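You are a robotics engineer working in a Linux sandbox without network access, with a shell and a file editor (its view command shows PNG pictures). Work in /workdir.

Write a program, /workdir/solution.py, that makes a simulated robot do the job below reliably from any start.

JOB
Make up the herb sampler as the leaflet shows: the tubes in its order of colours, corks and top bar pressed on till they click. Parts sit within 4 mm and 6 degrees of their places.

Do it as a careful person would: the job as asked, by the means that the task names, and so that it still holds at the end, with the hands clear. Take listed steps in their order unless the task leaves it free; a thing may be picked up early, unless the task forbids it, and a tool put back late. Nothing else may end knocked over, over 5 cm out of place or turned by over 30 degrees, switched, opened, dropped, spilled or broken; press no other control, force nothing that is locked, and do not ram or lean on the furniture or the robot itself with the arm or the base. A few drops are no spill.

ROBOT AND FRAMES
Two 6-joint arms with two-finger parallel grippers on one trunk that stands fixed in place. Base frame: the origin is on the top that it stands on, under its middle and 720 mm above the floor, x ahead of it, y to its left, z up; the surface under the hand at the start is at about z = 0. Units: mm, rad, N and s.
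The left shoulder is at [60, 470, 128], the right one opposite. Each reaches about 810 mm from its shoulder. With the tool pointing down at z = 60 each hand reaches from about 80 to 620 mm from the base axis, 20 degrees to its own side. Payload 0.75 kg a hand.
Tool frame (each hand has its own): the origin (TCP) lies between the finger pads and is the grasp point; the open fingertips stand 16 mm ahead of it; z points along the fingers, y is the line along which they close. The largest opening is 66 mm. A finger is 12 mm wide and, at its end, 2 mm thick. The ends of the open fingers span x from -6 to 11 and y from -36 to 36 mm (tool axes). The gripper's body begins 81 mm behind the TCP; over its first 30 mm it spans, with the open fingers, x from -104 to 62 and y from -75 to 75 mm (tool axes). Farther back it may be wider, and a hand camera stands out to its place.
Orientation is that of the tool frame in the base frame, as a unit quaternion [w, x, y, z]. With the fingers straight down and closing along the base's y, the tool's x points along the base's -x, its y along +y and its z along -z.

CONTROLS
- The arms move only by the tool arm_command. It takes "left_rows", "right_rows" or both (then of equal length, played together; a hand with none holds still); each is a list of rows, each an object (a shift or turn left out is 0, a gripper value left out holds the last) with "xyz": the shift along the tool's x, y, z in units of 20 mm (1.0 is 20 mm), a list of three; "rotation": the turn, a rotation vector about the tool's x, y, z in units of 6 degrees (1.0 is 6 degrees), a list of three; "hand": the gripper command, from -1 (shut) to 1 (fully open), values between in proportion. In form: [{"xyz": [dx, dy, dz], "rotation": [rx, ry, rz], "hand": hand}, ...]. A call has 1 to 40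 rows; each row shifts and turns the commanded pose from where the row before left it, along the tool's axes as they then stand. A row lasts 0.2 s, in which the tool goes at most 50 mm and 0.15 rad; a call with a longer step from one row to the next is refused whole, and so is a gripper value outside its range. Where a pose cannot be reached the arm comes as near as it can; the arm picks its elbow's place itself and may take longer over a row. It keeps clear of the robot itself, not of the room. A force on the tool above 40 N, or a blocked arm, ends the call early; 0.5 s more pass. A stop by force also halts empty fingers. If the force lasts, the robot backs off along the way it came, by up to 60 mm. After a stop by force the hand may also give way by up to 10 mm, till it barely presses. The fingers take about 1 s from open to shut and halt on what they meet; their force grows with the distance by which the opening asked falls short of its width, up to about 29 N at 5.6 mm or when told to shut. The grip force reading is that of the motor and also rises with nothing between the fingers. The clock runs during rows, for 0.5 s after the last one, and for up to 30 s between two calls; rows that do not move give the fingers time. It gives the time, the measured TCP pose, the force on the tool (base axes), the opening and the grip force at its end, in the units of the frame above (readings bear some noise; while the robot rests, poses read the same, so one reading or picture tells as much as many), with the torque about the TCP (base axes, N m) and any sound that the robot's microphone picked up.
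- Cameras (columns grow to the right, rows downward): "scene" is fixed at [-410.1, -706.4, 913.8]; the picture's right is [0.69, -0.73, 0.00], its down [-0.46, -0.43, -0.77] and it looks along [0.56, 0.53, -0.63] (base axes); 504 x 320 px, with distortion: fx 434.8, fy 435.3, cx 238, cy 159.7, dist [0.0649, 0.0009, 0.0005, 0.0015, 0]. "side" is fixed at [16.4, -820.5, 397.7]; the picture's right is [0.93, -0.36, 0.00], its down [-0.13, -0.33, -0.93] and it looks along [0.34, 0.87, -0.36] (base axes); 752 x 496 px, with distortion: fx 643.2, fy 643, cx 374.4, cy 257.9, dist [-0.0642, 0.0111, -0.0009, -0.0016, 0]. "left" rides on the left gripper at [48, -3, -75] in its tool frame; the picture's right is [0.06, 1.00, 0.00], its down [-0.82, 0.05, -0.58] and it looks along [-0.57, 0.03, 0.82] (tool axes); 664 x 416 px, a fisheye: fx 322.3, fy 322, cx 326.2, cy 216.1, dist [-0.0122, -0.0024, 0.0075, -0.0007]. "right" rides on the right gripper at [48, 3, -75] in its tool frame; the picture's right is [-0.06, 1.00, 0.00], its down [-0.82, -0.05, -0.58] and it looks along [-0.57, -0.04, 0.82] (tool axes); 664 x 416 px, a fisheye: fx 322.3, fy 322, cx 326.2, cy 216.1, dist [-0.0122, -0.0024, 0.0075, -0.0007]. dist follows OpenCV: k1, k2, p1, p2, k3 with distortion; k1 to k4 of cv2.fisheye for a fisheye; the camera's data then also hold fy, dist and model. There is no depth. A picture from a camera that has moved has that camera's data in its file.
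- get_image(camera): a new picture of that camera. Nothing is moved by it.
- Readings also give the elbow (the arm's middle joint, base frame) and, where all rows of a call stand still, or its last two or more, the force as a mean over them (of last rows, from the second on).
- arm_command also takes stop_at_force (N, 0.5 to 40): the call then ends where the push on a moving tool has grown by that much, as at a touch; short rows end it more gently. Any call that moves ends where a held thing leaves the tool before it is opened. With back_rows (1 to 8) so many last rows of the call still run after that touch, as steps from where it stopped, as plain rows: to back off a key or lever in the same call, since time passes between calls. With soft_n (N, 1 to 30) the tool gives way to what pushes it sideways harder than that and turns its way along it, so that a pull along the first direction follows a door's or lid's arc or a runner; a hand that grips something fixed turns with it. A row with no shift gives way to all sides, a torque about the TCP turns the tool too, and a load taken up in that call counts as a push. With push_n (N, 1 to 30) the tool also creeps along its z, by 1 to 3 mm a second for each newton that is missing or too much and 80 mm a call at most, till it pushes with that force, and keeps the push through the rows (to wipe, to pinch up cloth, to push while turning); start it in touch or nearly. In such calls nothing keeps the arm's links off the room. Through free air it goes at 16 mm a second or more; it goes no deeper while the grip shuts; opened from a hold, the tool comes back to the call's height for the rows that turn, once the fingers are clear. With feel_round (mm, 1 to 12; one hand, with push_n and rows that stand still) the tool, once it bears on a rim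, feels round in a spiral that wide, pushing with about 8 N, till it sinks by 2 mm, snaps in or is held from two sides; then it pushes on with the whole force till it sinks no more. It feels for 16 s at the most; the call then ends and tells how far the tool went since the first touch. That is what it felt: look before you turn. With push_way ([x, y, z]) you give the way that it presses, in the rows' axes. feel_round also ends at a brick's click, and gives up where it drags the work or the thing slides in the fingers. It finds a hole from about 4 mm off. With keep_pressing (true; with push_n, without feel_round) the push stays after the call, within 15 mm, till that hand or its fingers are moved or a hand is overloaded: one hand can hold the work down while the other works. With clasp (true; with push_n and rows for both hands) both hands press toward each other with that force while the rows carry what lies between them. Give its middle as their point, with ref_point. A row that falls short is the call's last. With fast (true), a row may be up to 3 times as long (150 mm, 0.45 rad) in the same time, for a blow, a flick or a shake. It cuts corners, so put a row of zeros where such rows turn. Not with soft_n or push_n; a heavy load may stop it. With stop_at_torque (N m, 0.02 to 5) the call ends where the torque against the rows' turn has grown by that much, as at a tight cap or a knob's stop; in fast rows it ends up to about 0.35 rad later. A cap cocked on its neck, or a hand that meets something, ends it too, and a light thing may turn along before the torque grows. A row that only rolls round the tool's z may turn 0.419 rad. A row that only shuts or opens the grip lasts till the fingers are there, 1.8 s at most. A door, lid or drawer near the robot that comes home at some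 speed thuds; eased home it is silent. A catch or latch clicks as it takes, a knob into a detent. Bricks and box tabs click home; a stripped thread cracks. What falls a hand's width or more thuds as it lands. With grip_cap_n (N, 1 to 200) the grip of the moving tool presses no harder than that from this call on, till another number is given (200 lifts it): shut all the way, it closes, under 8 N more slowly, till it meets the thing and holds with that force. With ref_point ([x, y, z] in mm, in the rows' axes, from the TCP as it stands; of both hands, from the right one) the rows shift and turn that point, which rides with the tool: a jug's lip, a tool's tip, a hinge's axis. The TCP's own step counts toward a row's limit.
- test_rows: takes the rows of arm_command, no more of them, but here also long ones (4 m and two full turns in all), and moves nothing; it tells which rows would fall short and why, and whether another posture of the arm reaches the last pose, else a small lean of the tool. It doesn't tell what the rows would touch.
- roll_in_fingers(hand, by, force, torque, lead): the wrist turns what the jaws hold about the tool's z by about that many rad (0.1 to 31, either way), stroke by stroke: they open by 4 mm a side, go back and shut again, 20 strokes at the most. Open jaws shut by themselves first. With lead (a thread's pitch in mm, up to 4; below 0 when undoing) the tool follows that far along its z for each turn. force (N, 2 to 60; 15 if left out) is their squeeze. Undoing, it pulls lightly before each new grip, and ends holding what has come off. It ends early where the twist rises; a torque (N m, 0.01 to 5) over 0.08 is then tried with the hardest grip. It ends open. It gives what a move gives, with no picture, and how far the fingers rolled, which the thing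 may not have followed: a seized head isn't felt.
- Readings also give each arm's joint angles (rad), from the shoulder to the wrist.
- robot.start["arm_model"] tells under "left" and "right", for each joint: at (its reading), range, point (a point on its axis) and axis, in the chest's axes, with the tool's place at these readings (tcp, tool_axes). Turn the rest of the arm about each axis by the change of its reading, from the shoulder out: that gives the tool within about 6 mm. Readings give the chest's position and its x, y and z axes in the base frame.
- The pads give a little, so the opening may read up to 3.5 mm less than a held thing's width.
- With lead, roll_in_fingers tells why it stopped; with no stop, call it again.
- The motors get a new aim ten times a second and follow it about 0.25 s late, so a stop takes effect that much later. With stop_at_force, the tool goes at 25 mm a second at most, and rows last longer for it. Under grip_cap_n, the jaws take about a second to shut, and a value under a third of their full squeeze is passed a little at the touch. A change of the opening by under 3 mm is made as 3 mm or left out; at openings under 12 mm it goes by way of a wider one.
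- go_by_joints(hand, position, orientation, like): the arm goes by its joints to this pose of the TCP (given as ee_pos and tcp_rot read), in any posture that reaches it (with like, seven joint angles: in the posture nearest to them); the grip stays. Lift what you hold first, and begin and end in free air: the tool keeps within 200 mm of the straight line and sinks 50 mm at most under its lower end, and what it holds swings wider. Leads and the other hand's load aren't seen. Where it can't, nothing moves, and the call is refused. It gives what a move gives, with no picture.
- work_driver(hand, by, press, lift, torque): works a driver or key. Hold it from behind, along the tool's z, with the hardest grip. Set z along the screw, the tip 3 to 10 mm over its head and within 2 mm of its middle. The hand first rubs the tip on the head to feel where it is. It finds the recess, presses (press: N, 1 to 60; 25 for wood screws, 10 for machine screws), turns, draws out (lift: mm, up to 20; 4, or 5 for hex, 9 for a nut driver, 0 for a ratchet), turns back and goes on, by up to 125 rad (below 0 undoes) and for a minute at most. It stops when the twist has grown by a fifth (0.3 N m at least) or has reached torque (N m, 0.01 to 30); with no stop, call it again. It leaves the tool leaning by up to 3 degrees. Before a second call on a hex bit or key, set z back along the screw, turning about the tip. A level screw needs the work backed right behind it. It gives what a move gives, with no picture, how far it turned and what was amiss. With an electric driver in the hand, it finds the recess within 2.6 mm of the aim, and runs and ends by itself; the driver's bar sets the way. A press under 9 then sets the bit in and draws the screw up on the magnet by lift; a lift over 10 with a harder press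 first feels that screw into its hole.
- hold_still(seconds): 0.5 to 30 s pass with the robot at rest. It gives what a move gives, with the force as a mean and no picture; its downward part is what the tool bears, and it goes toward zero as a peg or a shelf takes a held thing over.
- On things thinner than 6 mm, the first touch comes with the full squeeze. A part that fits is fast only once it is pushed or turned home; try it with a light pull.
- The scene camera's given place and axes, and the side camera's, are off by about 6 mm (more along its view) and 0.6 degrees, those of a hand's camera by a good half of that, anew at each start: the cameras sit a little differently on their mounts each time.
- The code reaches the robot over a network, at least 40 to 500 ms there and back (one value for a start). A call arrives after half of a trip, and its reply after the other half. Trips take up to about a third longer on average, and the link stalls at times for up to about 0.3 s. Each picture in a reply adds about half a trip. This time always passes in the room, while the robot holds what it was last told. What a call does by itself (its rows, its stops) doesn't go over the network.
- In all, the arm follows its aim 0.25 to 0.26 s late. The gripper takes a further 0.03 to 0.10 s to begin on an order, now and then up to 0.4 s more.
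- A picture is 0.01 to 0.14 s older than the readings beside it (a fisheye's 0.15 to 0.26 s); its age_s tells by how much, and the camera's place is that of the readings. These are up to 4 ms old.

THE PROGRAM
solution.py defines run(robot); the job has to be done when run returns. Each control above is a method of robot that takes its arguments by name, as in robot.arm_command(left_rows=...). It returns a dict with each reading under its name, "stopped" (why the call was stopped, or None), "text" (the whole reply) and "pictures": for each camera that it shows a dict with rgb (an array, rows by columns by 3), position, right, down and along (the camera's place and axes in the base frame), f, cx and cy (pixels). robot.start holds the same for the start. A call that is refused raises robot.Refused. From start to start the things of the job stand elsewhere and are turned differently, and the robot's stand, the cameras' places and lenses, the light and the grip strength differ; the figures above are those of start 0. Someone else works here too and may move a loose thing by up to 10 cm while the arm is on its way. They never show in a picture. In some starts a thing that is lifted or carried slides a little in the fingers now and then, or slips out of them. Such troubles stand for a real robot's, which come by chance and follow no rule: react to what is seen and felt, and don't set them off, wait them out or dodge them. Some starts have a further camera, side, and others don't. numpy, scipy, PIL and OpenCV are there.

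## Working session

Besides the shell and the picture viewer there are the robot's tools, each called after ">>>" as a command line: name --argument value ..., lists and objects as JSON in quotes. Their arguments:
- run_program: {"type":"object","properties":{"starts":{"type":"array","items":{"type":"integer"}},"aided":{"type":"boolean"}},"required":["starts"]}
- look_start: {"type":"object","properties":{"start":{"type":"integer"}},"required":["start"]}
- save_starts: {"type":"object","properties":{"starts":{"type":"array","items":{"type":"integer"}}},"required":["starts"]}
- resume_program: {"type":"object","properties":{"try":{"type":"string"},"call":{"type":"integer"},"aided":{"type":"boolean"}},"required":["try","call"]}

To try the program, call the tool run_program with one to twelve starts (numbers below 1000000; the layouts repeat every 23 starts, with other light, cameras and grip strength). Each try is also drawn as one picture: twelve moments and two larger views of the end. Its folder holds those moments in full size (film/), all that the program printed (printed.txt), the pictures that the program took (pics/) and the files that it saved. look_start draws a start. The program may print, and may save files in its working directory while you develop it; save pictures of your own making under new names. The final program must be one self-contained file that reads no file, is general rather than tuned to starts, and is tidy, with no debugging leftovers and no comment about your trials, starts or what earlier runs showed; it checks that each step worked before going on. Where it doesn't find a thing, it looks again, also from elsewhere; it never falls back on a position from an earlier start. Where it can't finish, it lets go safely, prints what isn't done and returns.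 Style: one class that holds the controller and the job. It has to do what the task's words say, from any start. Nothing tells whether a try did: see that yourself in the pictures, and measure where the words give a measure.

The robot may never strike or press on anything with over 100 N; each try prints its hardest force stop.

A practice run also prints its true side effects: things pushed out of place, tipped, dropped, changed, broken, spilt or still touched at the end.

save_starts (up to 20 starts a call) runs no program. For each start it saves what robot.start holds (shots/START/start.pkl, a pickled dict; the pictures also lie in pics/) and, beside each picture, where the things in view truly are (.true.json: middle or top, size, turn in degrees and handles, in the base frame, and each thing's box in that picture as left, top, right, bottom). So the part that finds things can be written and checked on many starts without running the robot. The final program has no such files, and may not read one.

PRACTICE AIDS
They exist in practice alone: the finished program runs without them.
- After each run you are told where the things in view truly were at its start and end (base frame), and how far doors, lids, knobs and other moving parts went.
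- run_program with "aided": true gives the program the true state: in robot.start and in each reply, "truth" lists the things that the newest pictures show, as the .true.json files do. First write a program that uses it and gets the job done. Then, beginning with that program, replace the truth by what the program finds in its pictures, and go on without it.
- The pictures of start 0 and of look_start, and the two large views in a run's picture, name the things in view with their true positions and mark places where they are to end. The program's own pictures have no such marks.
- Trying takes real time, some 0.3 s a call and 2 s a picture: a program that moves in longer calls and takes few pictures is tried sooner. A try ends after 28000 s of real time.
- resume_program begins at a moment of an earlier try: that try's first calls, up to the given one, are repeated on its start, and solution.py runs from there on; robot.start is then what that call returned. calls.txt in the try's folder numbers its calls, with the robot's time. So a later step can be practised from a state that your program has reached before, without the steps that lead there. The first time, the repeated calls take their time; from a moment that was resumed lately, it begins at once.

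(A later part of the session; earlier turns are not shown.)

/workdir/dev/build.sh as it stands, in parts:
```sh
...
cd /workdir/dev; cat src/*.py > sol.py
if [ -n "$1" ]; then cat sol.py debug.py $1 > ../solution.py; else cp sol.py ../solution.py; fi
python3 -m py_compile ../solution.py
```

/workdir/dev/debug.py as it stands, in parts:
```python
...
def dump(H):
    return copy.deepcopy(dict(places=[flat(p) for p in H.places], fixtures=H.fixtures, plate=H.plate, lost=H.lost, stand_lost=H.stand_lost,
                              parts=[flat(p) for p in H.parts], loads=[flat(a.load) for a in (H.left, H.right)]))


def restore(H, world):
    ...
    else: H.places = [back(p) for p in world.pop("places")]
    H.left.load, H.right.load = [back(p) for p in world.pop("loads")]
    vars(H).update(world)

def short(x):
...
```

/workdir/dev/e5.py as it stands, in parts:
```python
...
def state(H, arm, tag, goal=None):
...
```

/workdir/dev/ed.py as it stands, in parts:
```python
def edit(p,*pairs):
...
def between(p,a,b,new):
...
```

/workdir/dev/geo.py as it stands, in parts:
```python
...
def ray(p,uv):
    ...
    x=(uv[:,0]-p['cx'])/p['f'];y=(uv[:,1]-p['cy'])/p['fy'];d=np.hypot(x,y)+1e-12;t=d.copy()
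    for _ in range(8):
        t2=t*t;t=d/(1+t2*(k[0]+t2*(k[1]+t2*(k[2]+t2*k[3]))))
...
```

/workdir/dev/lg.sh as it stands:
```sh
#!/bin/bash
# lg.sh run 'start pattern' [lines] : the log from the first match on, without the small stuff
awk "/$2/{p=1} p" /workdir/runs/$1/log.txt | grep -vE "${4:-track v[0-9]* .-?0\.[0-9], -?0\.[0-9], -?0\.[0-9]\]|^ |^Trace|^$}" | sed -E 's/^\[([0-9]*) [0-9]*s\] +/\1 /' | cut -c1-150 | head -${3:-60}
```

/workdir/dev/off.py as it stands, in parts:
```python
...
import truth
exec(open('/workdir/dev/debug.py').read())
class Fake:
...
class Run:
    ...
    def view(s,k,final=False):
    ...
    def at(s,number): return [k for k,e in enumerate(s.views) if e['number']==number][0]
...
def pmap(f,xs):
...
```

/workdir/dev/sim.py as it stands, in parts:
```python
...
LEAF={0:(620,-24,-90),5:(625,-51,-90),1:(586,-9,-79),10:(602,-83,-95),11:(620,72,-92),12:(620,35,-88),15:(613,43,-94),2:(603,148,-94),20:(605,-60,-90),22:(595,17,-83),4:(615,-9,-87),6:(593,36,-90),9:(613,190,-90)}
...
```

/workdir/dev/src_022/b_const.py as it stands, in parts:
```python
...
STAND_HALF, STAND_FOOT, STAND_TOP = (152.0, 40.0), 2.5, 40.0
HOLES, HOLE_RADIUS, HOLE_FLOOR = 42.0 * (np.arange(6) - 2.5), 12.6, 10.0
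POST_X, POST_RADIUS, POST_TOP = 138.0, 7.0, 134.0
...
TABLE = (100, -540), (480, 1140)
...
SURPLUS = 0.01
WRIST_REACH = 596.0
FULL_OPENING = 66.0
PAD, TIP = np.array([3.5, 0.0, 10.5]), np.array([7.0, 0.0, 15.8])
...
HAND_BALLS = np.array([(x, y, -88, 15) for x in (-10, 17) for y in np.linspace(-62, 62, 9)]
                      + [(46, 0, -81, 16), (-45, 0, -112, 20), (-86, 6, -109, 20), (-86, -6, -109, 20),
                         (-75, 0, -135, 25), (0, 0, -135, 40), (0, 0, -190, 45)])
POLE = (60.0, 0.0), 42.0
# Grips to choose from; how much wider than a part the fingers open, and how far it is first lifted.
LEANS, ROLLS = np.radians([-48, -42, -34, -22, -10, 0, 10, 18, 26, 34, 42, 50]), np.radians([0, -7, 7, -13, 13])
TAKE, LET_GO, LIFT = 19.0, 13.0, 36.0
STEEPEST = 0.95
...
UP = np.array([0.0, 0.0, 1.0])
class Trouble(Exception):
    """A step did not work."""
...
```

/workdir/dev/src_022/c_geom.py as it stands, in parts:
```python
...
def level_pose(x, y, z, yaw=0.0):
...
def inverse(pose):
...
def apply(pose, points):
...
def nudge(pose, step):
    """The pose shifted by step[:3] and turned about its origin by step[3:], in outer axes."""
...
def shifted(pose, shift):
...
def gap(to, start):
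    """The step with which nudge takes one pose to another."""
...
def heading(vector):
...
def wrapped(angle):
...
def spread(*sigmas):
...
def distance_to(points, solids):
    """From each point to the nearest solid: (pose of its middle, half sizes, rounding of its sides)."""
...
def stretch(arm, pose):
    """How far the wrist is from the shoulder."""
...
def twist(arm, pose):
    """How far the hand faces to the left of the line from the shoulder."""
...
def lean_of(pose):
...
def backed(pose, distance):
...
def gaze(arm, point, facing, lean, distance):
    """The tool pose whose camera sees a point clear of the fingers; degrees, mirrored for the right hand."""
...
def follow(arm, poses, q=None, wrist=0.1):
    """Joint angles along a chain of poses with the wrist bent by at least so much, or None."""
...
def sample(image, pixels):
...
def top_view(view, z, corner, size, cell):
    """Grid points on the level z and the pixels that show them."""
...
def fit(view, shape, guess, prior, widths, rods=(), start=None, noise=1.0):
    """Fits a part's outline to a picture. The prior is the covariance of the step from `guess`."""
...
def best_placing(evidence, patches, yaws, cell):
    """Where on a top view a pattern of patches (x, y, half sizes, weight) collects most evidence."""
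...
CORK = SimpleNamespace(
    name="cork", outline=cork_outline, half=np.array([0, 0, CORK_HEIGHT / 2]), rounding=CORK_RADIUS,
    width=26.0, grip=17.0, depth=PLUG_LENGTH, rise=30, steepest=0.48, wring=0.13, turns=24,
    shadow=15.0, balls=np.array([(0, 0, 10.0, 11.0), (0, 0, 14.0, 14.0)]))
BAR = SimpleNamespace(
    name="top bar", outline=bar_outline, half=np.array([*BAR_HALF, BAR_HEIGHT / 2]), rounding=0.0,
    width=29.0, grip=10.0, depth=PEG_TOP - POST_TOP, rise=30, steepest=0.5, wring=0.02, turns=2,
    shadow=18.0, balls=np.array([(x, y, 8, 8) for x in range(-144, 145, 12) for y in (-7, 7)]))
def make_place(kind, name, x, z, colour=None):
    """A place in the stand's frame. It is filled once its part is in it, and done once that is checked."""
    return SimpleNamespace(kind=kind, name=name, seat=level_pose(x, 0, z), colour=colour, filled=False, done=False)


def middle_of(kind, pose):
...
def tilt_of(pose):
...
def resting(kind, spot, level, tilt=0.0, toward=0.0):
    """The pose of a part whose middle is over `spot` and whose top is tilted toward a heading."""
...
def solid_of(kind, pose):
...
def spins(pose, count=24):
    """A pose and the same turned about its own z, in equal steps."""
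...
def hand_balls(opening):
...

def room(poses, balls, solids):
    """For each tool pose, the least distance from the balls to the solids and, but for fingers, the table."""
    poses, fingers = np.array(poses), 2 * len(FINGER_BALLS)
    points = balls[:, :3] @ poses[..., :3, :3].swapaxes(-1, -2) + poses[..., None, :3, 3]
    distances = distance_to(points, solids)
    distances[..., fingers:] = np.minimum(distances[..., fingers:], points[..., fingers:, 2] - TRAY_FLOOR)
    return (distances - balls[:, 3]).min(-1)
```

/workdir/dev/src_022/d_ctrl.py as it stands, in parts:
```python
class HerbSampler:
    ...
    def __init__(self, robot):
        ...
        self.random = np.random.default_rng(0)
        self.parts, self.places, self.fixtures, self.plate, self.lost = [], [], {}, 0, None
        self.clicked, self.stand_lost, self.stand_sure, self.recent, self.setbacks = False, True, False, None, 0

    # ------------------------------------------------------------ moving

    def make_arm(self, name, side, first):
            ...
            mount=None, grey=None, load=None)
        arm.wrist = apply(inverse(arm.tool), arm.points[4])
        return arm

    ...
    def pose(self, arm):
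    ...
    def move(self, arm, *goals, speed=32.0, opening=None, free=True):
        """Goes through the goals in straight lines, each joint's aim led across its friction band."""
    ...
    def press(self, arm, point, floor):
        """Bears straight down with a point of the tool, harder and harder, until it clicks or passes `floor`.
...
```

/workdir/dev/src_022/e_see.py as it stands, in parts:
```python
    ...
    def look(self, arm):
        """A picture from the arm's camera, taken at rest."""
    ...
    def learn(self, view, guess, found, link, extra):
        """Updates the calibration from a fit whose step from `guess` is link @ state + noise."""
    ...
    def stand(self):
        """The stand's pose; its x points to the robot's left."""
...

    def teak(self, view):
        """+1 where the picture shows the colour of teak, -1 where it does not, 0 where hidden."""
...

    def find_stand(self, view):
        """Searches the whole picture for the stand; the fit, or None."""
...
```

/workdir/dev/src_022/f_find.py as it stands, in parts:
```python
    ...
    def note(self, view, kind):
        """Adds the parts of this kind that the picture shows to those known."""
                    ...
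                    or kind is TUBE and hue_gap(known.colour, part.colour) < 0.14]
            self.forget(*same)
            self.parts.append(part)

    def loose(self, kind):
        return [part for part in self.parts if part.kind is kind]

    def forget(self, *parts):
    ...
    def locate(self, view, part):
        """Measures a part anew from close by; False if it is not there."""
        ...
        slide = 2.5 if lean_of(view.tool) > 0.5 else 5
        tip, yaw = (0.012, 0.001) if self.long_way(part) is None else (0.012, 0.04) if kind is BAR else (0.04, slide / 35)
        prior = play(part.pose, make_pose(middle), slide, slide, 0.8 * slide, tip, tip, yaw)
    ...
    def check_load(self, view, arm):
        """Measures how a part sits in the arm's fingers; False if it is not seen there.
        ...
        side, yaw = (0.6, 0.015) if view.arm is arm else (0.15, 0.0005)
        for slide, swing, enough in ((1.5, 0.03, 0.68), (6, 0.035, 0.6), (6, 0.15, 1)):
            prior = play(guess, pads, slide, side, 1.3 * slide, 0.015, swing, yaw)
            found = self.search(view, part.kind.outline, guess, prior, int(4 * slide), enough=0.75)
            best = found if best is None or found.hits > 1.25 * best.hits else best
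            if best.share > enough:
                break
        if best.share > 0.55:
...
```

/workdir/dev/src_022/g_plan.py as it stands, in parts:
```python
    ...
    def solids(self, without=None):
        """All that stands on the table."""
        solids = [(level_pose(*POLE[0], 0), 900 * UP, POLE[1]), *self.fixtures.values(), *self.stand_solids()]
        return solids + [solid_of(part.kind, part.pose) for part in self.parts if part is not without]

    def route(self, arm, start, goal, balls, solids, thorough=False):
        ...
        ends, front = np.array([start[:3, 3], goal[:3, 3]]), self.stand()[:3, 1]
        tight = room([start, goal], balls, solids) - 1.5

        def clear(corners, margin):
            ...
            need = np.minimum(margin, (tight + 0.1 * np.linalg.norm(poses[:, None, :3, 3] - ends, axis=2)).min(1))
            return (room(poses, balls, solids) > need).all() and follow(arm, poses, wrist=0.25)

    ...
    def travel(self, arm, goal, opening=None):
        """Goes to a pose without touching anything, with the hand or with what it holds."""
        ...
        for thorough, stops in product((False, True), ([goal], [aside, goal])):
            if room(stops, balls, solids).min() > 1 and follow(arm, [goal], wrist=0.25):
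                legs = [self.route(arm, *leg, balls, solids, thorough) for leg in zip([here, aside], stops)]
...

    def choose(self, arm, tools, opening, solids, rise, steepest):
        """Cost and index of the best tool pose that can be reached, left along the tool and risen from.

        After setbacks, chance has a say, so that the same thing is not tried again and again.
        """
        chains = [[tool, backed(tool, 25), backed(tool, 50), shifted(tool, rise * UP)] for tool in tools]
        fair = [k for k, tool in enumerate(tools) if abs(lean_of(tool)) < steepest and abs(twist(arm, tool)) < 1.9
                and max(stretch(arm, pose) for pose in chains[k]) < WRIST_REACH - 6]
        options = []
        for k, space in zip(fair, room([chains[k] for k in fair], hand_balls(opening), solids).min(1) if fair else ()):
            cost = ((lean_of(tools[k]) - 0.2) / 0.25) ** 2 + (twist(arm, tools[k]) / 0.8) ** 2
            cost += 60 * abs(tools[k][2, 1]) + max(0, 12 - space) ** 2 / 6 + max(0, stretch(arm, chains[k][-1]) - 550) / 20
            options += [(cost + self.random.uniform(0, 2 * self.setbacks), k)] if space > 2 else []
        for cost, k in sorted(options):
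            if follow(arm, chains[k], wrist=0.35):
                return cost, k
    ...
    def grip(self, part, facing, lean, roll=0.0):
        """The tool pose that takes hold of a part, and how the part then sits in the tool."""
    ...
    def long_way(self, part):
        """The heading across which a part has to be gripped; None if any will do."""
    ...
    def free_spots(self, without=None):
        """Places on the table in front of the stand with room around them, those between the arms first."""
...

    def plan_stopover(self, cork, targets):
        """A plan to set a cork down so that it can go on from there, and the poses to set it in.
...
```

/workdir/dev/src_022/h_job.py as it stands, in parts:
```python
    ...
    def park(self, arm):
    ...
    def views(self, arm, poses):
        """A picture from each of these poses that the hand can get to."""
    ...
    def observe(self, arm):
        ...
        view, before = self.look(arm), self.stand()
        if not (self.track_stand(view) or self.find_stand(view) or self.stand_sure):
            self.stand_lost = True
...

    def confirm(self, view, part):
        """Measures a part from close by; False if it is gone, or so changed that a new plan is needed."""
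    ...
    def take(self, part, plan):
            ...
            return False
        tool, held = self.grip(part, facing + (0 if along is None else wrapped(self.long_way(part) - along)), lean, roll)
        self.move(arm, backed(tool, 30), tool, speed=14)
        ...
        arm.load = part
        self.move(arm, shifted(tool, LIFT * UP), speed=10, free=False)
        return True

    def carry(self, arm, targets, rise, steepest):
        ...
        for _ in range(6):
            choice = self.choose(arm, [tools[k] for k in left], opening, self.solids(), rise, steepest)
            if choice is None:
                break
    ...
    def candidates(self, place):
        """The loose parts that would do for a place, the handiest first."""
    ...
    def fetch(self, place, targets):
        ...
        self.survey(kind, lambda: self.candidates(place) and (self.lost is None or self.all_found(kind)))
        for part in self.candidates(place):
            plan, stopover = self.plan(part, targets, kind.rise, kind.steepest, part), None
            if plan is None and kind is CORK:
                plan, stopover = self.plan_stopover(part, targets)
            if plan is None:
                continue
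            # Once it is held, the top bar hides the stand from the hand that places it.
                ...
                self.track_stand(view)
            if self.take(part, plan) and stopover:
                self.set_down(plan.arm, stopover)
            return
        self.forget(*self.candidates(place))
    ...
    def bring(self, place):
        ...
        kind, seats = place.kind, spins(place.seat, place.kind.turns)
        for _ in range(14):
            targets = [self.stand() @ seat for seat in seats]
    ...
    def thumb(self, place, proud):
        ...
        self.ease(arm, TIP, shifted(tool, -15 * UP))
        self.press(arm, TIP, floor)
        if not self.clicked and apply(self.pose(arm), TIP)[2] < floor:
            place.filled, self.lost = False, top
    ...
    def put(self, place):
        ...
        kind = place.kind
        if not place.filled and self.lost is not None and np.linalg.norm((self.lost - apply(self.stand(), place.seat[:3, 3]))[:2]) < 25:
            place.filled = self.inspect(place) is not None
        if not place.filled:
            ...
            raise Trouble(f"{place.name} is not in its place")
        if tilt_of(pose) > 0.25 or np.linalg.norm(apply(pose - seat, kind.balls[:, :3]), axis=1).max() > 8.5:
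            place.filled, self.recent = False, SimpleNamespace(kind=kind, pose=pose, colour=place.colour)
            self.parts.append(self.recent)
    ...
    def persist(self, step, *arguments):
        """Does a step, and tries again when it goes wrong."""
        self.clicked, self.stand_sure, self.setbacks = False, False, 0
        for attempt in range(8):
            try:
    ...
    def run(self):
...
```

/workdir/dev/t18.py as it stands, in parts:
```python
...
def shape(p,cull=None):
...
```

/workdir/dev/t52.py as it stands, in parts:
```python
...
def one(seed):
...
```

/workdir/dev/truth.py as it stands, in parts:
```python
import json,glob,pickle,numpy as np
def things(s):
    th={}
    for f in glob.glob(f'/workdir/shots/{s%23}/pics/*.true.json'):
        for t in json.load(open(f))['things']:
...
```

```bash
cd /workdir/dev; ./lg.sh 022_start17 '^.332 ' 42 '^$|ease|pressed|track|wring'; rm -f /tmp/a.png; python3 show.py 4 1.3 022_start17:335,356,378,390,405,470,476,525:170,30,500,290
```

```text
332 CHECKPOINT 332 332
332 > put cork 3
332 > take cork([376.2, -147.2, 11.9] t93) plan(R [360, -22, 0] c10)
335 locate v335 cork([375.4, -147.8, 13.8] t93) -> True
337 opening 0 21.8 33.3
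338 > set_down R [24]
340 carry R [24] 36.00 0.95 -> 4
342 load v342 R True [0.1, -0.3, -0.5][-0.8, -0.0, -0.1]
348 opening 34.80 34.8 0.0
349 > take cork([215.0, -30.0, 13.8] t92) plan(R [45, 50, 0] c23)
352 locate v352 cork([219.1, -30.4, 13.7] t94) -> True
355 locate v355 cork([220.7, -30.7, 13.2] t97) -> True
358 opening 0 25.2 33.2
359 > set_down R [24]
359 TROUBLE in carry R [24] 36.00 0.95 : the cork cannot be brought to its place
359 > recover 
361 > put cork 3
361 TROUBLE in carry R [24] 30 0.48 : the cork cannot be brought to its place
361 > put_aside R
361 > set_down R [1296]
362 carry R [1296] 36.00 0.95 -> 156
364 load v364 R True [-1.8, -0.1, -0.1][-0.0, -1.2, -0.1]
370 opening 38.20 38.2 0.0
371 > take cork([215.0, -30.0, 13.8] t92) plan(R [45, 50, 0] c29)
374 locate v374 cork([209.2, -24.7, 13.5] t94) -> True
377 locate v377 cork([210.9, -24.6, 12.9] t97) -> True
380 opening 0 25.2 32.8
381 > set_down R [24]
381 TROUBLE in carry R [24] 36.00 0.95 : the cork cannot be brought to its place
381 > recover 
383 > put cork 3
383 TROUBLE in carry R [24] 30 0.48 : the cork cannot be brought to its place
383 > put_aside R
383 > set_down R [1296]
384 carry R [1296] 36.00 0.95 -> 1020
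386 load v386 R True [-1.2, 0.1, -0.2][0.2, 2.0, 0.2]
392 opening 38.20 38.2 0.1
393 > take cork([215.0, -150.0, 13.8] t92) plan(R [45, 50, 0] c24)
396 locate v396 cork([215.1, -144.2, 13.5] t94) -> True
399 locate v399 cork([217.7, -143.8, 12.6] t97) -> True
402 opening 0 25.2 33.3
403 > set_down R [24]
```

View /tmp/a.png

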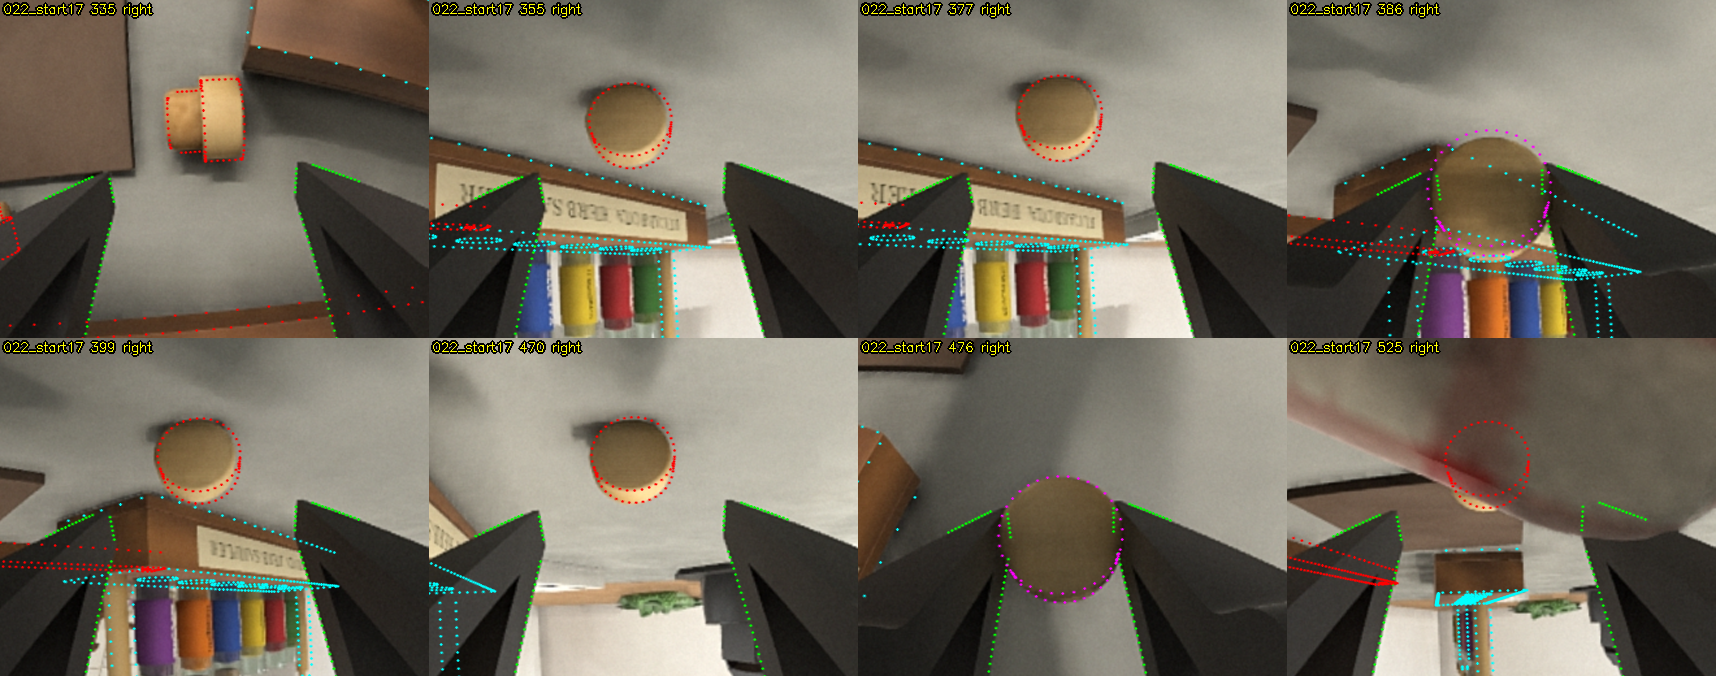

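```bash
cd /workdir/dev; python3 summ.py 022 1 | grep -E "start|load|measure" | sed -E 's/ snaps.*//; s/^ +\[([0-9]*) [0-9]*s\] +/   /' | cut -c1-120; python3 summ.py 021 1 | grep -E "start|load v" | sed -E 's/ snaps.*//; s/^ +\[([0-9]*) [0-9]*s\] +/   /' | cut -c1-120
```

```text
022_start3
022_start6
   STOPPED arm_command stopped in row 6 (left hand): the held thing left the tool; the commanded pose is now the measure
   load v471 L True [0.7, -0.2, 4.3][-0.1, -0.8, -0.1]
022_start9
   load v171 L True [-0.8, -1.2, -3.6][0.8, -1.9, -0.1]
   load v402 L True [-6.7, 0.2, -1.5][0.2, -27.1, 0.1]
022_start14
022_start15
   measure v141 tube 1 None
022_start16
   measure v128 tube 1 None
022_start17
022_start18
   measure v121 tube 1 None
022_start19
   load v444 R True [-4.8, 0.0, -2.8][0.0, 0.6, 0.0]
   load v980 L True [5.6, 0.1, -1.2][0.2, 3.3, -0.1]
022_start20
   load v63 L True [0.5, -0.7, -3.8][0.4, -0.3, -0.1]
022_start21
   measure v127 tube 1 None
022_start22
   load v56 L True [0.7, 0.4, -4.9][-0.3, 0.5, 0.1]
   measure v112 tube 1 None
021_start0
021_start1
021_start2
021_start4
021_start5
021_start6
021_start7
021_start8
021_start10
021_start11
021_start12
021_start13
```

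```bash
cd /workdir/dev; cat > t57.py <<'E'
from off import *
import time
for name,num in (('022_start14',338),('022_start21',389)):
    R=Run(name);H=R.H
    k=min(k for k,e in enumerate(R.views) if e['number']>num);e=R.views[k]
    v=R.view(k);H.reading=R.L['calls'][num-1][2];arm=H.right
    place=[p for p in H.places if not p.filled][0];kind=CORK
    print(name,place.name,short(H.pose(arm)),short(arm.load.held), [l for l in open(R.path+'/log.txt') if '> take' in l and int(l[1:].split()[0])<num][-1])
    tools=[H.stand()@s@inverse(arm.load.held) for s in spins(place.seat)]
    for t in tools:
        ch=[t,backed(t,25),backed(t,50),shifted(t,30*UP)]
        if abs(twist(arm,t))<1.9 and max(stretch(arm,p) for p in ch)<610: print('  lean %.2f twist %.2f stretch %.0f room %.1f'%(lean_of(t),twist(arm,t),max(stretch(arm,p) for p in ch),room(ch,hand_balls(39),H.solids()).min()),bool(follow(arm,ch,wrist=.35)))
E
python3 t57.py; cat t52.py sim.py
```

```text
022_start14 cork 2 [369.0, -317.8, 67.5] [12.3, 0.0, 25.7] [332 551s] > take cork([371.3, -320.4, 13.7] t0) plan(R [11, 26, 0] c10)

  lean 0.45 twist 0.43 stretch 598 room 6.3 True
  lean 0.45 twist -0.62 stretch 607 room 1.1 False
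  lean 0.45 twist -0.36 stretch 596 room 3.2 True
  lean 0.45 twist -0.09 stretch 590 room 6.3 True
  lean 0.45 twist 0.17 stretch 591 room 6.3 True
022_start21 cork 1 [374.5, -367.7, 57.1] [12.1, 0.0, 24.1] [382 639s] > take cork([372.6, -353.0, 13.6] t68) plan(R [-81, -42, 0] c26)

  lean 0.49 twist 0.36 stretch 572 room 6.1 True
  lean 0.49 twist 0.63 stretch 585 room 6.1 True
  lean 0.49 twist 0.89 stretch 603 room 6.1 False
  lean 0.49 twist -0.95 stretch 607 room -1.3 False
  lean 0.49 twist -0.68 stretch 588 room -0.8 True
  lean 0.49 twist -0.42 stretch 575 room 1.6 True
  lean 0.49 twist -0.16 stretch 567 room 6.1 True
  lean 0.49 twist 0.10 stretch 566 room 6.1 True
"""the whole job without the robot, on true layouts with jitter"""
from sim import *
import time,sys
class Run2(Dry):
    out=None
    def look(s,arm): return SimpleNamespace(arm=arm)
    def track_stand(s,*a): return True
    def locate(s,v,p): return True
    def check_load(s,*a): return True
    def survey(s,*a): pass
    def settle(s,*a): pass
    def ease(s,arm,point,goal): s.move(arm,goal)
    def enter(s,arm,mouth): s.move(arm,s.over(arm,mouth,-9));return True
    def lower(s,arm,most): s.move(arm,shifted(s.pose(arm),-7*UP))
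    def press(s,*a): s.clicked=True
    def anchor(s,a): s.out.append('ANCHOR')
    def measure(s,v,place): return s.stand()@place.seat
    def set_opening(s,arm,o): s.op[arm.name]=o or s.recent.kind.width
    def belongs(s,c): return [p for p in s.places if p.colour==c][0]
    def take(s,part,plan):
        assert len(s.out)<40,s.out
        if plan.cost>25 or tilt_of(part.pose)>.5: s.out.append('%s%s%d!%d'%(part.kind.name[0],plan.arm.name[0].upper(),round(np.degrees(plan.way[1])),plan.cost))
        return super().take(part,plan)
    def set_down(s,arm,poses): s.out.append('s' if tilt_of(poses[0])<.5 else 'y');super().set_down(arm,poses)
    def put_aside(s,arm): s.out.append('ASIDE');super().put_aside(arm)
    def put(s,place):
        try: super().put(place)
        except Trouble as t: s.out.append('<%s>'%t);raise
def one(seed):
    H=Run2(seed%23,seed);H.out=[];t0=time.time();H.stand_lost=False
    if seed>=100:
        rng=np.random.default_rng(seed);H.state[24:]+=rng.normal(size=3)*(8,8,.03)
    names=['moringa','roselle','lemongrass','blue','turmeric','basil'];holes=HOLES[::-1] if H.front else HOLES
    for p in H.loose(TUBE): p.colour=p.name
    H.note_block(H.loose(TUBE))
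    row=[make_place(TUBE,'t',holes[k],HOLE_FLOOR,names[k]) for k in range(6)]
    H.places=[p for st in (row[:3],row[3:]) for p in sorted(st,key=lambda p:p.seat[0,3])]+[make_place(CORK,'c',x,CORK_SEAT) for x in HOLES[[2,1,0,3,4,5]]]+[make_place(BAR,'b',0,POST_TOP)]
    try:
        for place in H.places:
            for k in range(2):
                try: H.clicked=False;H.put(place);break
                except Trouble:
                    if k: raise
        H.clear_away()
    except Trouble as e: H.out.append('FAILED')
    return '%d %.0fs '%(seed,time.time()-t0)+' '.join(H.out)[:260]
if __name__=='__main__': print('\n'.join(pmap(one,[int(a) for a in sys.argv[1:]] or range(23))))
"""planning without the robot, on the true layouts"""
from off import *
LEAF={0:(620,-24,-90),5:(625,-51,-90),1:(586,-9,-79),10:(602,-83,-95),11:(620,72,-92),12:(620,35,-88),15:(613,43,-94),2:(603,148,-94),20:(605,-60,-90),22:(595,17,-83),4:(615,-9,-87),6:(593,36,-90),9:(613,190,-90)}
class Dry(HerbSampler):
    def __init__(s,seed,rs=0):
        r=Fake();r.start=truth.start(seed);super().__init__(r);s.state[:]=0;s.q={};s.op={};s.moves=[];rng=np.random.default_rng(rs)
        for arm in (s.left,s.right):
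            x,y,z,f,l=PARKING;s.q[arm.name]=follow(arm,[make_pose((x,y*arm.side,z),tool_axes(0))])[0];s.op[arm.name]=66
        for t in truth.things(seed):
            c=np.array(t['centre']);n=t['name']
            if 'teak' in n: s.state[24:]=*c[:2],np.radians(t['yaw']%180);s.front=t['yaw']<0
            elif n.endswith('tube'): s.parts.append(SimpleNamespace(kind=TUBE,pose=level_pose(*c[:2],6),name=n.split()[0]))
            elif n=='cork': s.parts.append(SimpleNamespace(kind=CORK,pose=resting(CORK,c,6*(c[2]>16),np.radians(t['tilt']),rng.uniform(0,6.28))))
            elif n=='top bar': s.parts.append(SimpleNamespace(kind=BAR,pose=level_pose(*c[:2],0,np.radians(t['yaw']))))
        x,y,yaw=LEAF.get(seed%23,(615,0,-90));a=np.radians(yaw+90);half=np.array([LEAFLET_LENGTH/2,LEAFLET_WIDTH/2,30])
        sheet=make_pose(np.array([x,y,0])-96.5*direction(a),turn(a*UP)@turn((0,-LEAFLET_SLOPE,0)));s.fixtures['leaflet']=sheet@make_pose(half*(1,0,-1)),half,0.
    def joints(s,arm): return s.q[arm.name]
    def opening(s,arm): return s.op[arm.name]
    def move(s,arm,*goals,speed=32,opening=None,free=True):
        poses=[p for leg in zip((s.pose(arm),*goals),goals) for p in trace(arm,*leg,speed)];ch=follow(arm,poses,s.q[arm.name])
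        if ch is None: raise NoWay('cannot follow')
        s.q[arm.name]=ch[-1];s.moves.append(len(goals))
        if opening is not None: s.op[arm.name]=opening
```

```bash
cd /workdir/dev; cat ed.py; cat > p1.py <<'E'
from ed import *
edit('src/b_const.py',
('WRIST_REACH = 596.0\n','WRIST_REACH, ELBOW_FOLD = 596.0, 2.8\n'),
('POLE = (60.0, 0.0), 42.0\n','POLE = (60.0, 0.0), 42.0\nBODY_MARGIN, CLUTTER_HEIGHT = 8.0, 38.0\n'),
('HOLES, HOLE_RADIUS','STAND_PLAY = np.diag(np.square([0.5, 0.5, 0.7, 0.0025, 0.0025, 0.002]))\nHOLES, HOLE_RADIUS'))
edit('src/c_geom.py',
('''    distances = distance_to(points, solids)
''','''    distances = distance_to(points, solids)
    distances[..., fingers:fingers + len(HAND_BALLS)] -= BODY_MARGIN
'''))
edit('src/d_ctrl.py',
('''        arm.wrist = apply(inverse(arm.tool), arm.points[4])
''','''        arm.wrist, arm.limits[1, 2] = apply(inverse(arm.tool), arm.points[4]), ELBOW_FOLD
'''),
('''        self.parts, self.places, self.fixtures, self.plate, self.lost = [], [], {}, 0, None
''','''        self.parts, self.places, self.fixtures, self.span, self.plate, self.lost = [], [], {}, (0, 0), 0, None
'''))
between('src/e_see.py','    def track_stand(','    def teak(','''    def expect_stand(self, view):
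        """How errors in the calibrated values would seem to move the stand, and the covariance of that."""
        self.place(view)
        link = self.link(view, self.stand())
        link[[0, 1, 5], 24:] = np.eye(3)
        return link, link @ self.doubt @ link.T + STAND_PLAY

    def track_stand(self, view, tries=3, start=None):
        """Fits the stand near where it is believed to be and learns from it; the fit, or None."""
        self.doubt[24:, 24:] += spread(0.3, 0.3, 0.001)
        before, rods = self.state.copy(), self.rods()
        for final in (False, True):
            guess, (link, prior) = self.stand(), self.expect_stand(view)
            found = fit(view, stand_outline, guess, prior, (4, 3, 2), rods, start, noise=1.5)
            for attempt in range(0 if final else tries):
                if found.share > 0.8:
                    break
                step = (attempt > 0) * self.random.normal(size=6) * (6, 6, 5, 0.03, 0.03, 0.02)
                other = fit(view, stand_outline, guess, prior, (14, 10, 7, 4, 3, 2), rods, nudge(guess, step), noise=1.5)
                found = other if other.hits > found.hits else found
            expected = np.linalg.norm(gap(found.pose, guess) * [1, 1, 1, 150, 150, 150]) < 4
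            if found.share < 0.62 or found.hits < (15 if expected and not final else 40):
                self.state = before
                self.place(view)
                return None
            seen = inverse(view.pose) @ found.pose
            doubt = self.learn(view, guess, found, link, STAND_PLAY)
            start = view.pose @ seen
            if final or expected:
                self.doubt = doubt
                return found

''')
s=open('src/e_see.py').read()
s=s[:s.index('    def find_stand(')]+'''    def free_stand(self, pose):
        """Takes the stand to be somewhere about this pose, whatever was known of it."""
        self.state[24:] = *pose[:2, 3], self.state[26] + wrapped(2 * (heading(pose[:3, 0]) - self.state[26])) / 2
        self.doubt[24:], self.doubt[:, 24:] = 0, 0
        self.doubt[24:, 24:] = spread(30, 30, 0.2)

    def find_stand(self, view):
        """Searches the whole picture for the stand, which may have been moved; the fit, or None."""
        self.place(view)
        points, pixels = top_view(view, STAND_TOP, *TABLE, 4)
        (length, width), rim = STAND_HALF, 14
        patches = [(0, 0, length + rim, width + rim, -0.7), (0, 0, length, width, 1), (0, 0, 120, 10, 0)]
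        score, index, yaw = best_placing(sample(self.teak(view), pixels), patches, np.radians(np.arange(0, 180, 3)), 4)
        before = self.state.copy(), self.doubt.copy()
        for near in [level_pose(*points[index][:2], 0, yaw)] * int(score > 0.25) + [self.stand()]:
            self.free_stand(near)
            found = self.track_stand(view, 25)
            seen = inverse(view.pose) @ self.stand()
            self.state, self.doubt = (part.copy() for part in before)
            _, prior = self.expect_stand(view)
            if found and found.share > 0.7 and found.hits > 70:
                step = gap(view.pose @ seen, self.stand())
                if step @ np.linalg.solve(prior, step) > 30:
                    self.free_stand(view.pose @ seen)
                return self.track_stand(view, 0, view.pose @ seen)
        return None
'''
open('src/e_see.py','w').write(s)
edit('src/f_find.py',
('''            self.forget(*same)
            self.parts.append(part)
''','''            self.forget(*same)
            self.parts.append(part)
            across = apply(part.pose, kind.balls[:, :3])[:, 1]
            self.span = min(self.span[0], across.min() - 40), max(self.span[1], across.max() + 40)
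'''),
('''(0.012, 0.04) if kind is BAR else (0.04, slide / 35)''','''(0.012, 0.04) if kind is BAR else (slide ** 2 / 600, slide / 35)'''),
('''        for slide, swing, enough in ((1.5, 0.03, 0.68), (6, 0.035, 0.6), (6, 0.15, 1)):''','''        for slide, swing, least in ((1.5, 0.03, 0.0), (6, 0.035, 0.58), (6, 0.15, 0.8)):'''),
('''            best = found if best is None or found.hits > 1.25 * best.hits else best
            if best.share > enough:
''','''            best = found if best is None or found.hits > 1.25 * best.hits and found.share > least else best
            if best.share > 0.78:
'''))
edit('src/g_plan.py',
('''        """All that stands on the table."""
''','''        """All that stands on the table, and the clutter that there may be beyond the outermost parts."""
'''),
('''        return solids + [solid_of(part.kind, part.pose)''','''        solids += [(level_pose(400, y + side * 500, 0), np.array([500, 500, CLUTTER_HEIGHT]), 0.0)
                   for y, side in zip(self.span, (-1, 1))]
        return solids + [solid_of(part.kind, part.pose)'''),
('''    def choose(self, arm, tools, opening, solids, rise, steepest):
        """Cost and index of the best tool pose that can be reached, left along the tool and risen from.

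        After setbacks, chance has a say, so that the same thing is not tried again and again.
''','''    def choose(self, arm, tools, opening, solids, rise, steepest, leeway=0):
        """Cost and index of the best tool pose that can be reached, left along the tool and risen from.

        With a leeway of 1 it goes a little further than a plan may. After setbacks chance has a say,
        so that the same thing is not tried again and again.
'''),
('''abs(lean_of(tool)) < steepest and abs(twist(arm, tool)) < 1.9
                and max(stretch(arm, pose) for pose in chains[k]) < WRIST_REACH - 6]''','''abs(lean_of(tool)) < steepest + 0.08 * leeway
                and abs(twist(arm, tool)) < 1.9 + 0.15 * leeway
                and max(stretch(arm, pose) for pose in chains[k]) < WRIST_REACH - 10 + 6 * leeway]'''),
('''if space > 2 else []''','''if space > 2.5 - 1.5 * leeway else []'''),
('''if follow(arm, chains[k], wrist=0.35):''','''if follow(arm, chains[k], wrist=0.35 - 0.05 * leeway):'''))
s=open('src/g_plan.py').read()
s=s[:s.index('    def plan_stopover(')]+'''    def plan_stopover(self, part, targets):
        """A plan to set a part down so that it can go on from there, and the poses to set it in.

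        A cork is stood up, best where the hand for its place can get it. Failing that, and for a
        fallen tube, it is first laid the handy way round.
        """
        def plan_from(pose, *ends):
            return self.plan(SimpleNamespace(kind=kind, pose=pose), *ends, without=part)

        kind, spots, options = part.kind, self.free_spots(part), []
        onward = [(targets, kind.rise, kind.steepest)]
        if kind is CORK:
            stands = [spins(resting(kind, spot, 0)) for spot in spots]
            for standing in stands:
                plan = self.plan(part, standing, LIFT, STEEPEST, part)
                then = plan and plan_from(standing[0], *onward[0])
                if then or plan and tilt_of(part.pose) > 0.5:
                    options.append((plan.cost + (then.cost if then else 25), plan, standing))
            onward = [(list(chain(*stands[:8])), LIFT, STEEPEST)]
        for spot in spots[:0 if options or kind is BAR else 10]:
            for toward in np.radians(np.arange(0, 360, 45)):
                lying = spins(resting(kind, spot, 0, np.pi / 2, toward))
                plan = self.plan(part, lying, LIFT, STEEPEST, part)
                then = plan and plan_from(lying[0], *onward[0])
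                options += [(plan.cost + then.cost, plan, lying)] if then else []
            if len(options) > 3:
                break
        return min(options, key=lambda option: option[0], default=(0, None, None))[1:]
'''
open('src/g_plan.py','w').write(s)
edit('src/h_job.py',
('''        if not (self.track_stand(view) or self.find_stand(view) or self.stand_sure):''','''        if not (self.track_stand(view) or self.stand_sure):'''),
('''self.solids(), rise, steepest)
            if choice is None:''','''self.solids(), rise, steepest, leeway=1)
            if choice is None:'''),
('''            if plan is None and kind is CORK:
''','''            if plan is None:
'''),
('''            if self.take(part, plan) and stopover:
''','''            self.take(part, plan)
            if stopover:
'''),
('''        for attempt in range(8):''','''        for attempt in range(12):'''),
('''        for _ in range(14):''','''        for _ in range(8):'''))
between('src/h_job.py','    def confirm(','        tool, held = self.grip(','''    def over_stand(self, point):
        return (abs(apply(inverse(self.stand()), point)[:2]) < STAND_HALF).all()

    def confirm(self, view, part):
        """Measures a part from close by, and calls for a new plan if it has gone or moved."""
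        kind, before = part.kind, part.pose
        if not self.locate(view, part) and not self.over_stand(before[:3, 3]):
            self.forget(part)
            self.note(view, kind)
            self.lost = before[:3, 3]
            raise Trouble(f"the {kind.name} is not where it was")
        if (np.linalg.norm(middle_of(kind, part.pose) - middle_of(kind, before)) > 10
                or np.linalg.norm((part.pose - before)[:3, 0 if kind is BAR else 2]) > 0.2):
            raise Trouble(f"the {kind.name} has moved")

    def take(self, part, plan):
        """Has a close look at a part, and picks it up."""
        arm, kind, (facing, lean, roll) = plan.arm, part.kind, plan.way
        middle, along, self.recent = middle_of(kind, part.pose), self.long_way(part), part
        ahead = heading(middle - arm.points[1])
        # A hand that leans far sees badly, so it first looks from above.
        above = [gaze(arm, middle, arm.side * np.degrees(way), 10, distance) for distance, way
                 in product((160, 220), (facing, ahead + wrapped(facing - ahead) / 2, ahead)) if lean > 0.5]
        view = next(self.views(arm, above), None)
        if view:
            self.confirm(view, part)
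        self.park(self.other(arm))
        self.travel(arm, backed(self.grip(part, *plan.way)[0], 50), kind.width + TAKE)
        (self.locate if view else self.confirm)(self.look(arm), part)
''')
edit('src/h_job.py',
('''        self.move(arm, shifted(tool, LIFT * UP), speed=10, free=False)
        return True
''','''        self.move(arm, shifted(tool, LIFT * UP), speed=10, free=False)
'''),
('''        if not place.filled and self.lost is not None and np.linalg.norm((self.lost - apply(self.stand(), place.seat[:3, 3]))[:2]) < 25:
''','''        if not place.filled and self.lost is not None and self.over_stand(self.lost):
'''),
('''        if tilt_of(pose) > 0.25 or np.linalg.norm(apply(pose - seat, kind.balls[:, :3]), axis=1).max() > 8.5:
''','''        askew = tilt_of(pose) > 0.25 or np.linalg.norm(apply(pose - seat, kind.balls[:, :3]), axis=1).max() > 8.5
        if askew and (kind is not CORK or place.pressed):
            place.pressed = False
'''),
('''        self.press(arm, TIP, floor)
''','''        place.pressed = True
        self.press(arm, TIP, floor)
'''))
edit('src/c_geom.py',('colour=colour, filled=False, done=False)','colour=colour,\n                           filled=False, pressed=False, done=False)'))
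edit('debug.py',('fixtures=H.fixtures, plate','fixtures=H.fixtures, span=H.span, plate'),
('''    H.left.load, H.right.load = [back''','''    for p in H.places: vars(p).setdefault("pressed", False)
    world.setdefault("span", (-430, 480))
    H.left.load, H.right.load = [back'''))
edit('sim.py',("        x,y,yaw=LEAF","        ys=[p.pose[1,3] for p in s.parts];s.span=(min(ys)-40,max(ys)+40)\n        x,y,yaw=LEAF"))
E
python3 p1.py && ./build.sh none.py && echo built
```

```text
def edit(p,*pairs):
    s=open(p).read()
    for a,b in pairs:
        assert s.count(a)==1,(p,a,s.count(a))
        s=s.replace(a,b)
    open(p,'w').write(s)
def between(p,a,b,new):
    s=open(p).read();i=s.index(a);j=s.index(b,i) if b else len(s);open(p,'w').write(s[:i]+new+s[j:])
built
```

```bash
cd /workdir/dev; cat > t58.py <<'E'
import cProfile,pstats,sys
from t52 import *
cProfile.run('print(one(19))','/tmp/prof')
pstats.Stats('/tmp/prof').sort_stats('cumtime').print_stats(28)
E
python3 t58.py | cut -c1-130 | grep -v '^$' | sed 's#/workdir/dev/##' | head -36
```

```text
19 84s cR10!2 y cR50!21 s cR50!14 s
Thu Dec 24 13:13:55 2026    /tmp/prof
         68659109 function calls (68659016 primitive calls) in 84.251 seconds
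   Ordered by: cumulative time
   List reduced from 380 to 28 due to restriction <28>
   ncalls  tottime  percall  cumtime  percall filename:lineno(function)
        1    0.000    0.000   84.251   84.251 {built-in method builtins.exec}
        1    0.000    0.000   84.251   84.251 <string>:1(<module>)
        1    0.000    0.000   84.250   84.250 t52.py:29(one)
       13    0.000    0.000   84.204    6.477 t52.py:26(put)
       13    0.000    0.000   84.203    6.477 sol.py:1618(put)
       13    0.001    0.000   83.732    6.441 sol.py:1513(bring)
       16    0.001    0.000   78.592    4.912 sol.py:1493(fetch)
      121    0.867    0.007   72.445    0.599 sol.py:1226(plan)
        3    0.001    0.000   67.572   22.524 sol.py:1257(plan_stopover)
    10958    1.261    0.000   51.277    0.005 sol.py:1188(choose)
       38    0.001    0.000   39.145    1.030 sol.py:1263(plan_from)
     6180    0.371    0.000   30.555    0.005 sol.py:553(room)
     6183    8.722    0.001   30.090    0.005 sol.py:165(distance_to)
     4935    0.215    0.000   26.271    0.005 sol.py:232(follow)
    36571    0.556    0.000   25.552    0.001 sol.py:247(solve_joints)
      175    0.003    0.000   22.470    0.128 sol.py:1141(route)
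     1976    0.034    0.000   20.566    0.010 sol.py:1146(clear)
  1150620   16.700    0.000   16.700    0.000 {method 'reduce' of 'numpy.ufunc' objects}
      104    0.013    0.000   15.778    0.152 sol.py:1151(ways_out)
   105686    4.549    0.000   14.470    0.000 sol.py:179(forward)
      615    0.001    0.000   12.057    0.020 {built-in method builtins.all}
      189    0.001    0.000   12.048    0.064 sol.py:1244(<genexpr>)
   335778    0.140    0.000   11.617    0.000 {method 'max' of 'numpy.ndarray' objects}
       50    0.002    0.000   11.069    0.221 sol.py:1172(travel)
   135581    2.286    0.000    9.287    0.000 sol.py:126(gap)
  2762298    2.586    0.000    7.000    0.000 sol.py:99(make_pose)
```

```bash
cd /workdir/dev; cat > p2.py <<'E'
from ed import *
between('src/c_geom.py','    nearest = np.full(points.shape[:-1], np.inf)','# ---------------------------------------------------------------- arm kin','''    nearest, columns = np.inf, np.reshape(points, (-1, 3)).T.copy()
    for pose, half, rounding in solids:
        x, y, z = abs(pose[:3, :3].T @ (columns - pose[:3, 3:])) - half[:, None]
        side = np.sqrt(x.clip(0) ** 2 + y.clip(0) ** 2) - rounding + np.maximum(x, y).clip(None, 0)
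        outside = np.sqrt(side.clip(0) ** 2 + z.clip(0) ** 2)
        nearest = np.minimum(nearest, outside + np.maximum(side, z).clip(None, 0))
    return np.broadcast_to(nearest, columns.shape[1:]).reshape(points.shape[:-1]).copy()


''')
E
python3 p2.py && ./build.sh none.py && timeout 570 python3 t52.py 19 17 6 4 5 18 20 21 14 9
```

```text
19 45s cR10!2 y cR50!21 s cR50!14 s
17 88s cR-10!10 y cL50!20 s cR10!5 y cL50!20 s cR34!13 y cL50!20 s
6 46s cR10!7 y cR50!20 s cR26!15 s s cR-22!16 s
4 21s cR50!24 s s
5 91s cR50!23 s cR-10!8 y cR50!20 s cR18!3 y cR50!20 s cR-34!13 s
18 48s cR50!24 s s cR10!9 y cR50!20 s s
20 43s cR0!1 y cL50!20 s cR42!16 s <no top bar is to be had> <no top bar is to be had> FAILED
21 31s cR-34!18 y cR50!20 s
14 17s s s
9 18s s s
```

```bash
cd /workdir/dev; cat > p3.py <<'E'
from ed import *
edit('src/c_geom.py',
('''def room(poses, balls, solids):
    """For each tool pose, the least distance from the balls to the solids and, but for fingers, the table."""
''','''def room(poses, balls, solids, margin):
    """For each tool pose, the least distance from the balls to the solids and, but for fingers, the table.

    The body of the hand strays farther than the fingers do, so a margin is taken off its distance.
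    """
'''),('-= BODY_MARGIN','-= margin'))
edit('src/g_plan.py',
('room([start, goal], balls, solids) - 1.5','room([start, goal], balls, solids, BODY_MARGIN) - 1.5'),
('(room(poses, balls, solids) > need)','(room(poses, balls, solids, BODY_MARGIN) > need)'),
('room(stops, balls, solids).min() > 1','room(stops, balls, solids, 0).min() > 1'),
('''        options = []
        for k, space in zip(fair, room([chains[k] for k in fair], hand_balls(opening), solids).min(1) if fair else ()):
''','''        spaces = room([chains[k] for k in fair], hand_balls(opening), solids, self.margin).min(1) if fair else ()
        options = []
        for k, space in zip(fair, spaces):
'''))
edit('src/d_ctrl.py',('''False, True, False, None, 0
''','''False, True, False, None, 0
        self.margin = BODY_MARGIN
'''))
edit('src/h_job.py',
('''        for part in self.candidates(place):
            plan,''','''        for self.margin, part in product((BODY_MARGIN, BODY_MARGIN / 2, 0), self.candidates(place)):
            plan,'''),
('''self.setbacks = False, False, 0
''','''self.setbacks, self.margin = False, False, 0, BODY_MARGIN
'''))
edit('t52.py',("if plan.cost>25 or tilt_of(part.pose)>.5: s.out.append('%s%s%d!%d'%(part.kind.name[0],plan.arm.name[0].upper(),round(np.degrees(plan.way[1])),plan.cost))",
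"if plan.cost>25 or tilt_of(part.pose)>.5 or s.margin<8: s.out.append('%s%s%d!%d%s'%(part.kind.name[:2],plan.arm.name[0].upper(),round(np.degrees(plan.way[1])),plan.cost,'m%d'%s.margin*(s.margin<8)))"))
E
python3 p3.py && ./build.sh none.py && timeout 570 python3 t52.py 20 0 1 2 3 7 8 10 11 12 13 15 16 22
```

```text
20 39s coR0!1 y coL50!20 s coR42!16 s toL18!24m4
0 14s coR-42!23 s
1 39s s s coR26!8 y coL50!28 s
2 42s s s coR26!8 y coL50!20 s
3 17s coR-22!11 s
7 15s coR50!12 s
8 20s s coR50!14 s
10 36s coR26!1 y coL50!20 s
11 37s s coR-22!23 y coR50!21 s
12 40s coR10!7 y coR50!20 s coR-42!28 s
13 34s coR34!8 y coL50!27 s
15 21s coR50!22 s coR-22!11 s
16 32s coR10!0 y coR50!20 s
22 23s coR-22!12 s coR-42!24 s
```

```bash
cd /workdir/dev; cat > t59.py <<'E'
from off import *
import re
def one(d):
    R=Run(d);H=R.H;out=[];n=0
    old={int(m.group(1)):(m.group(2),np.array((m.group(3)+','+m.group(4)).split(','),float)) for m in re.finditer(r' load v(\d+) . (\w+) \[(.*?)\]\[(.*?)\]',open(d+'/log.txt').read())}
    for k,e in enumerate(R.views):
        if e['number'] not in old: continue
        v=R.view(k);arm=[a for a in (H.left,H.right) if a.load][0]
        if v.arm is not arm: continue
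        a=arm.load.held;ok=H.check_load(v,arm);g=gap(arm.load.held,a);g[3:]=np.degrees(g[3:]);n+=1
        o=old[e['number']][1]
        if not ok or abs(g-o)[:3].max()>1.2 or abs(g-o)[3:].max()>2.5: out.append('%s %d %s %s new %s old %s'%(d[-11:],e['number'],arm.load.kind.name,ok,g.round(1).tolist(),o.tolist()))
    return out+['%s %d'%(d[-11:],n)]
for o in pmap(one,sorted(glob.glob('/workdir/runs/022_*'))): print(*o,sep='\n')
E
python3 t59.py; cat > t60.py <<'E'
from off import *
for name,nums in (('022_start19',(485,491,494,497,500)),('022_start16',(144,150,154)),('022_start15',(9,18,21,31))):
    R=Run(name);H=R.H
    for n in nums:
        v=R.view(R.at(n));a=H.state.copy();f=H.find_stand(v);print(name,n,short(f),(H.state[24:]-a[24:]).round(2),'arm change',np.degrees(H.state-a)[v.arm.offsets].round(1))
E
python3 t60.py
```

```text
022_start14 27
022_start15 28
022_start16 26
022_start17 32
022_start18 27
022_start19 223 cork True new [-5.1, 0.1, -1.4, 0.1, -24.7, 0.0] old [-0.1, -0.1, 0.1, 0.4, -0.6, -0.1]
022_start19 26
022_start20 29
022_start21 26
022_start22 339 cork True new [-0.5, -0.2, -0.3, 0.6, -1.1, -0.6] old [-0.9, -0.5, 2.4, 0.6, 0.9, -0.7]
022_start22 27
/022_start3 26
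/022_start6 417 cork True new [-1.8, -0.2, 0.0, -0.1, -0.7, 0.0] old [-0.8, -0.2, -0.7, 0.1, 2.0, -0.0]
/022_start6 29
/022_start9 171 tube True new [0.6, -1.3, -4.5, 0.9, -0.2, -0.2] old [-0.8, -1.2, -3.6, 0.8, -1.9, -0.1]
/022_start9 402 cork True new [-1.9, 0.2, 0.9, 0.0, -2.8, -0.0] old [-6.7, 0.2, -1.5, 0.2, -27.1, 0.1]
/022_start9 26
022_start19 485 None [0. 0. 0.] arm change [0. 0. 0. 0. 0. 0.]
022_start19 491 fit(94 0.88) [ 7.42 -8.14  0.08] arm change [-0. -0.  0.  0. -0. -0.]
022_start19 494 None [0. 0. 0.] arm change [0. 0. 0. 0. 0. 0.]
022_start19 497 fit(103 0.96) [ 7.96 -8.81  0.08] arm change [ 0.  0. -0. -0.  0.  0.]
022_start19 500 None [0. 0. 0.] arm change [0. 0. 0. 0. 0. 0.]
022_start16 144 None [0. 0. 0.] arm change [0. 0. 0. 0. 0. 0.]
022_start16 150 fit(196 0.94) [ 0.22 -0.15  0.  ] arm change [-0.   0.  -0.   0.  -0.  -0.1]
022_start16 154 None [0. 0. 0.] arm change [0. 0. 0. 0. 0. 0.]
022_start15 9 fit(272 0.94) [3.1  2.34 0.04] arm change [ 0.   0.  -0.  -0.3 -0.1  1.9]
022_start15 18 fit(103 0.95) [-78.31  26.79   0.09] arm change [ 0.   0.   0.  -0.3 -0.2  1.5]
022_start15 21 fit(210 0.91) [-75.3   20.35   0.1 ] arm change [ 0.   0.  -0.1 -0.2 -0.2  1.7]
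022_start15 31 fit(158 0.79) [-5.57 -2.88 -0.01] arm change [-0.7 -0.3 -0.5  1.7 -1.5  3.8]
```

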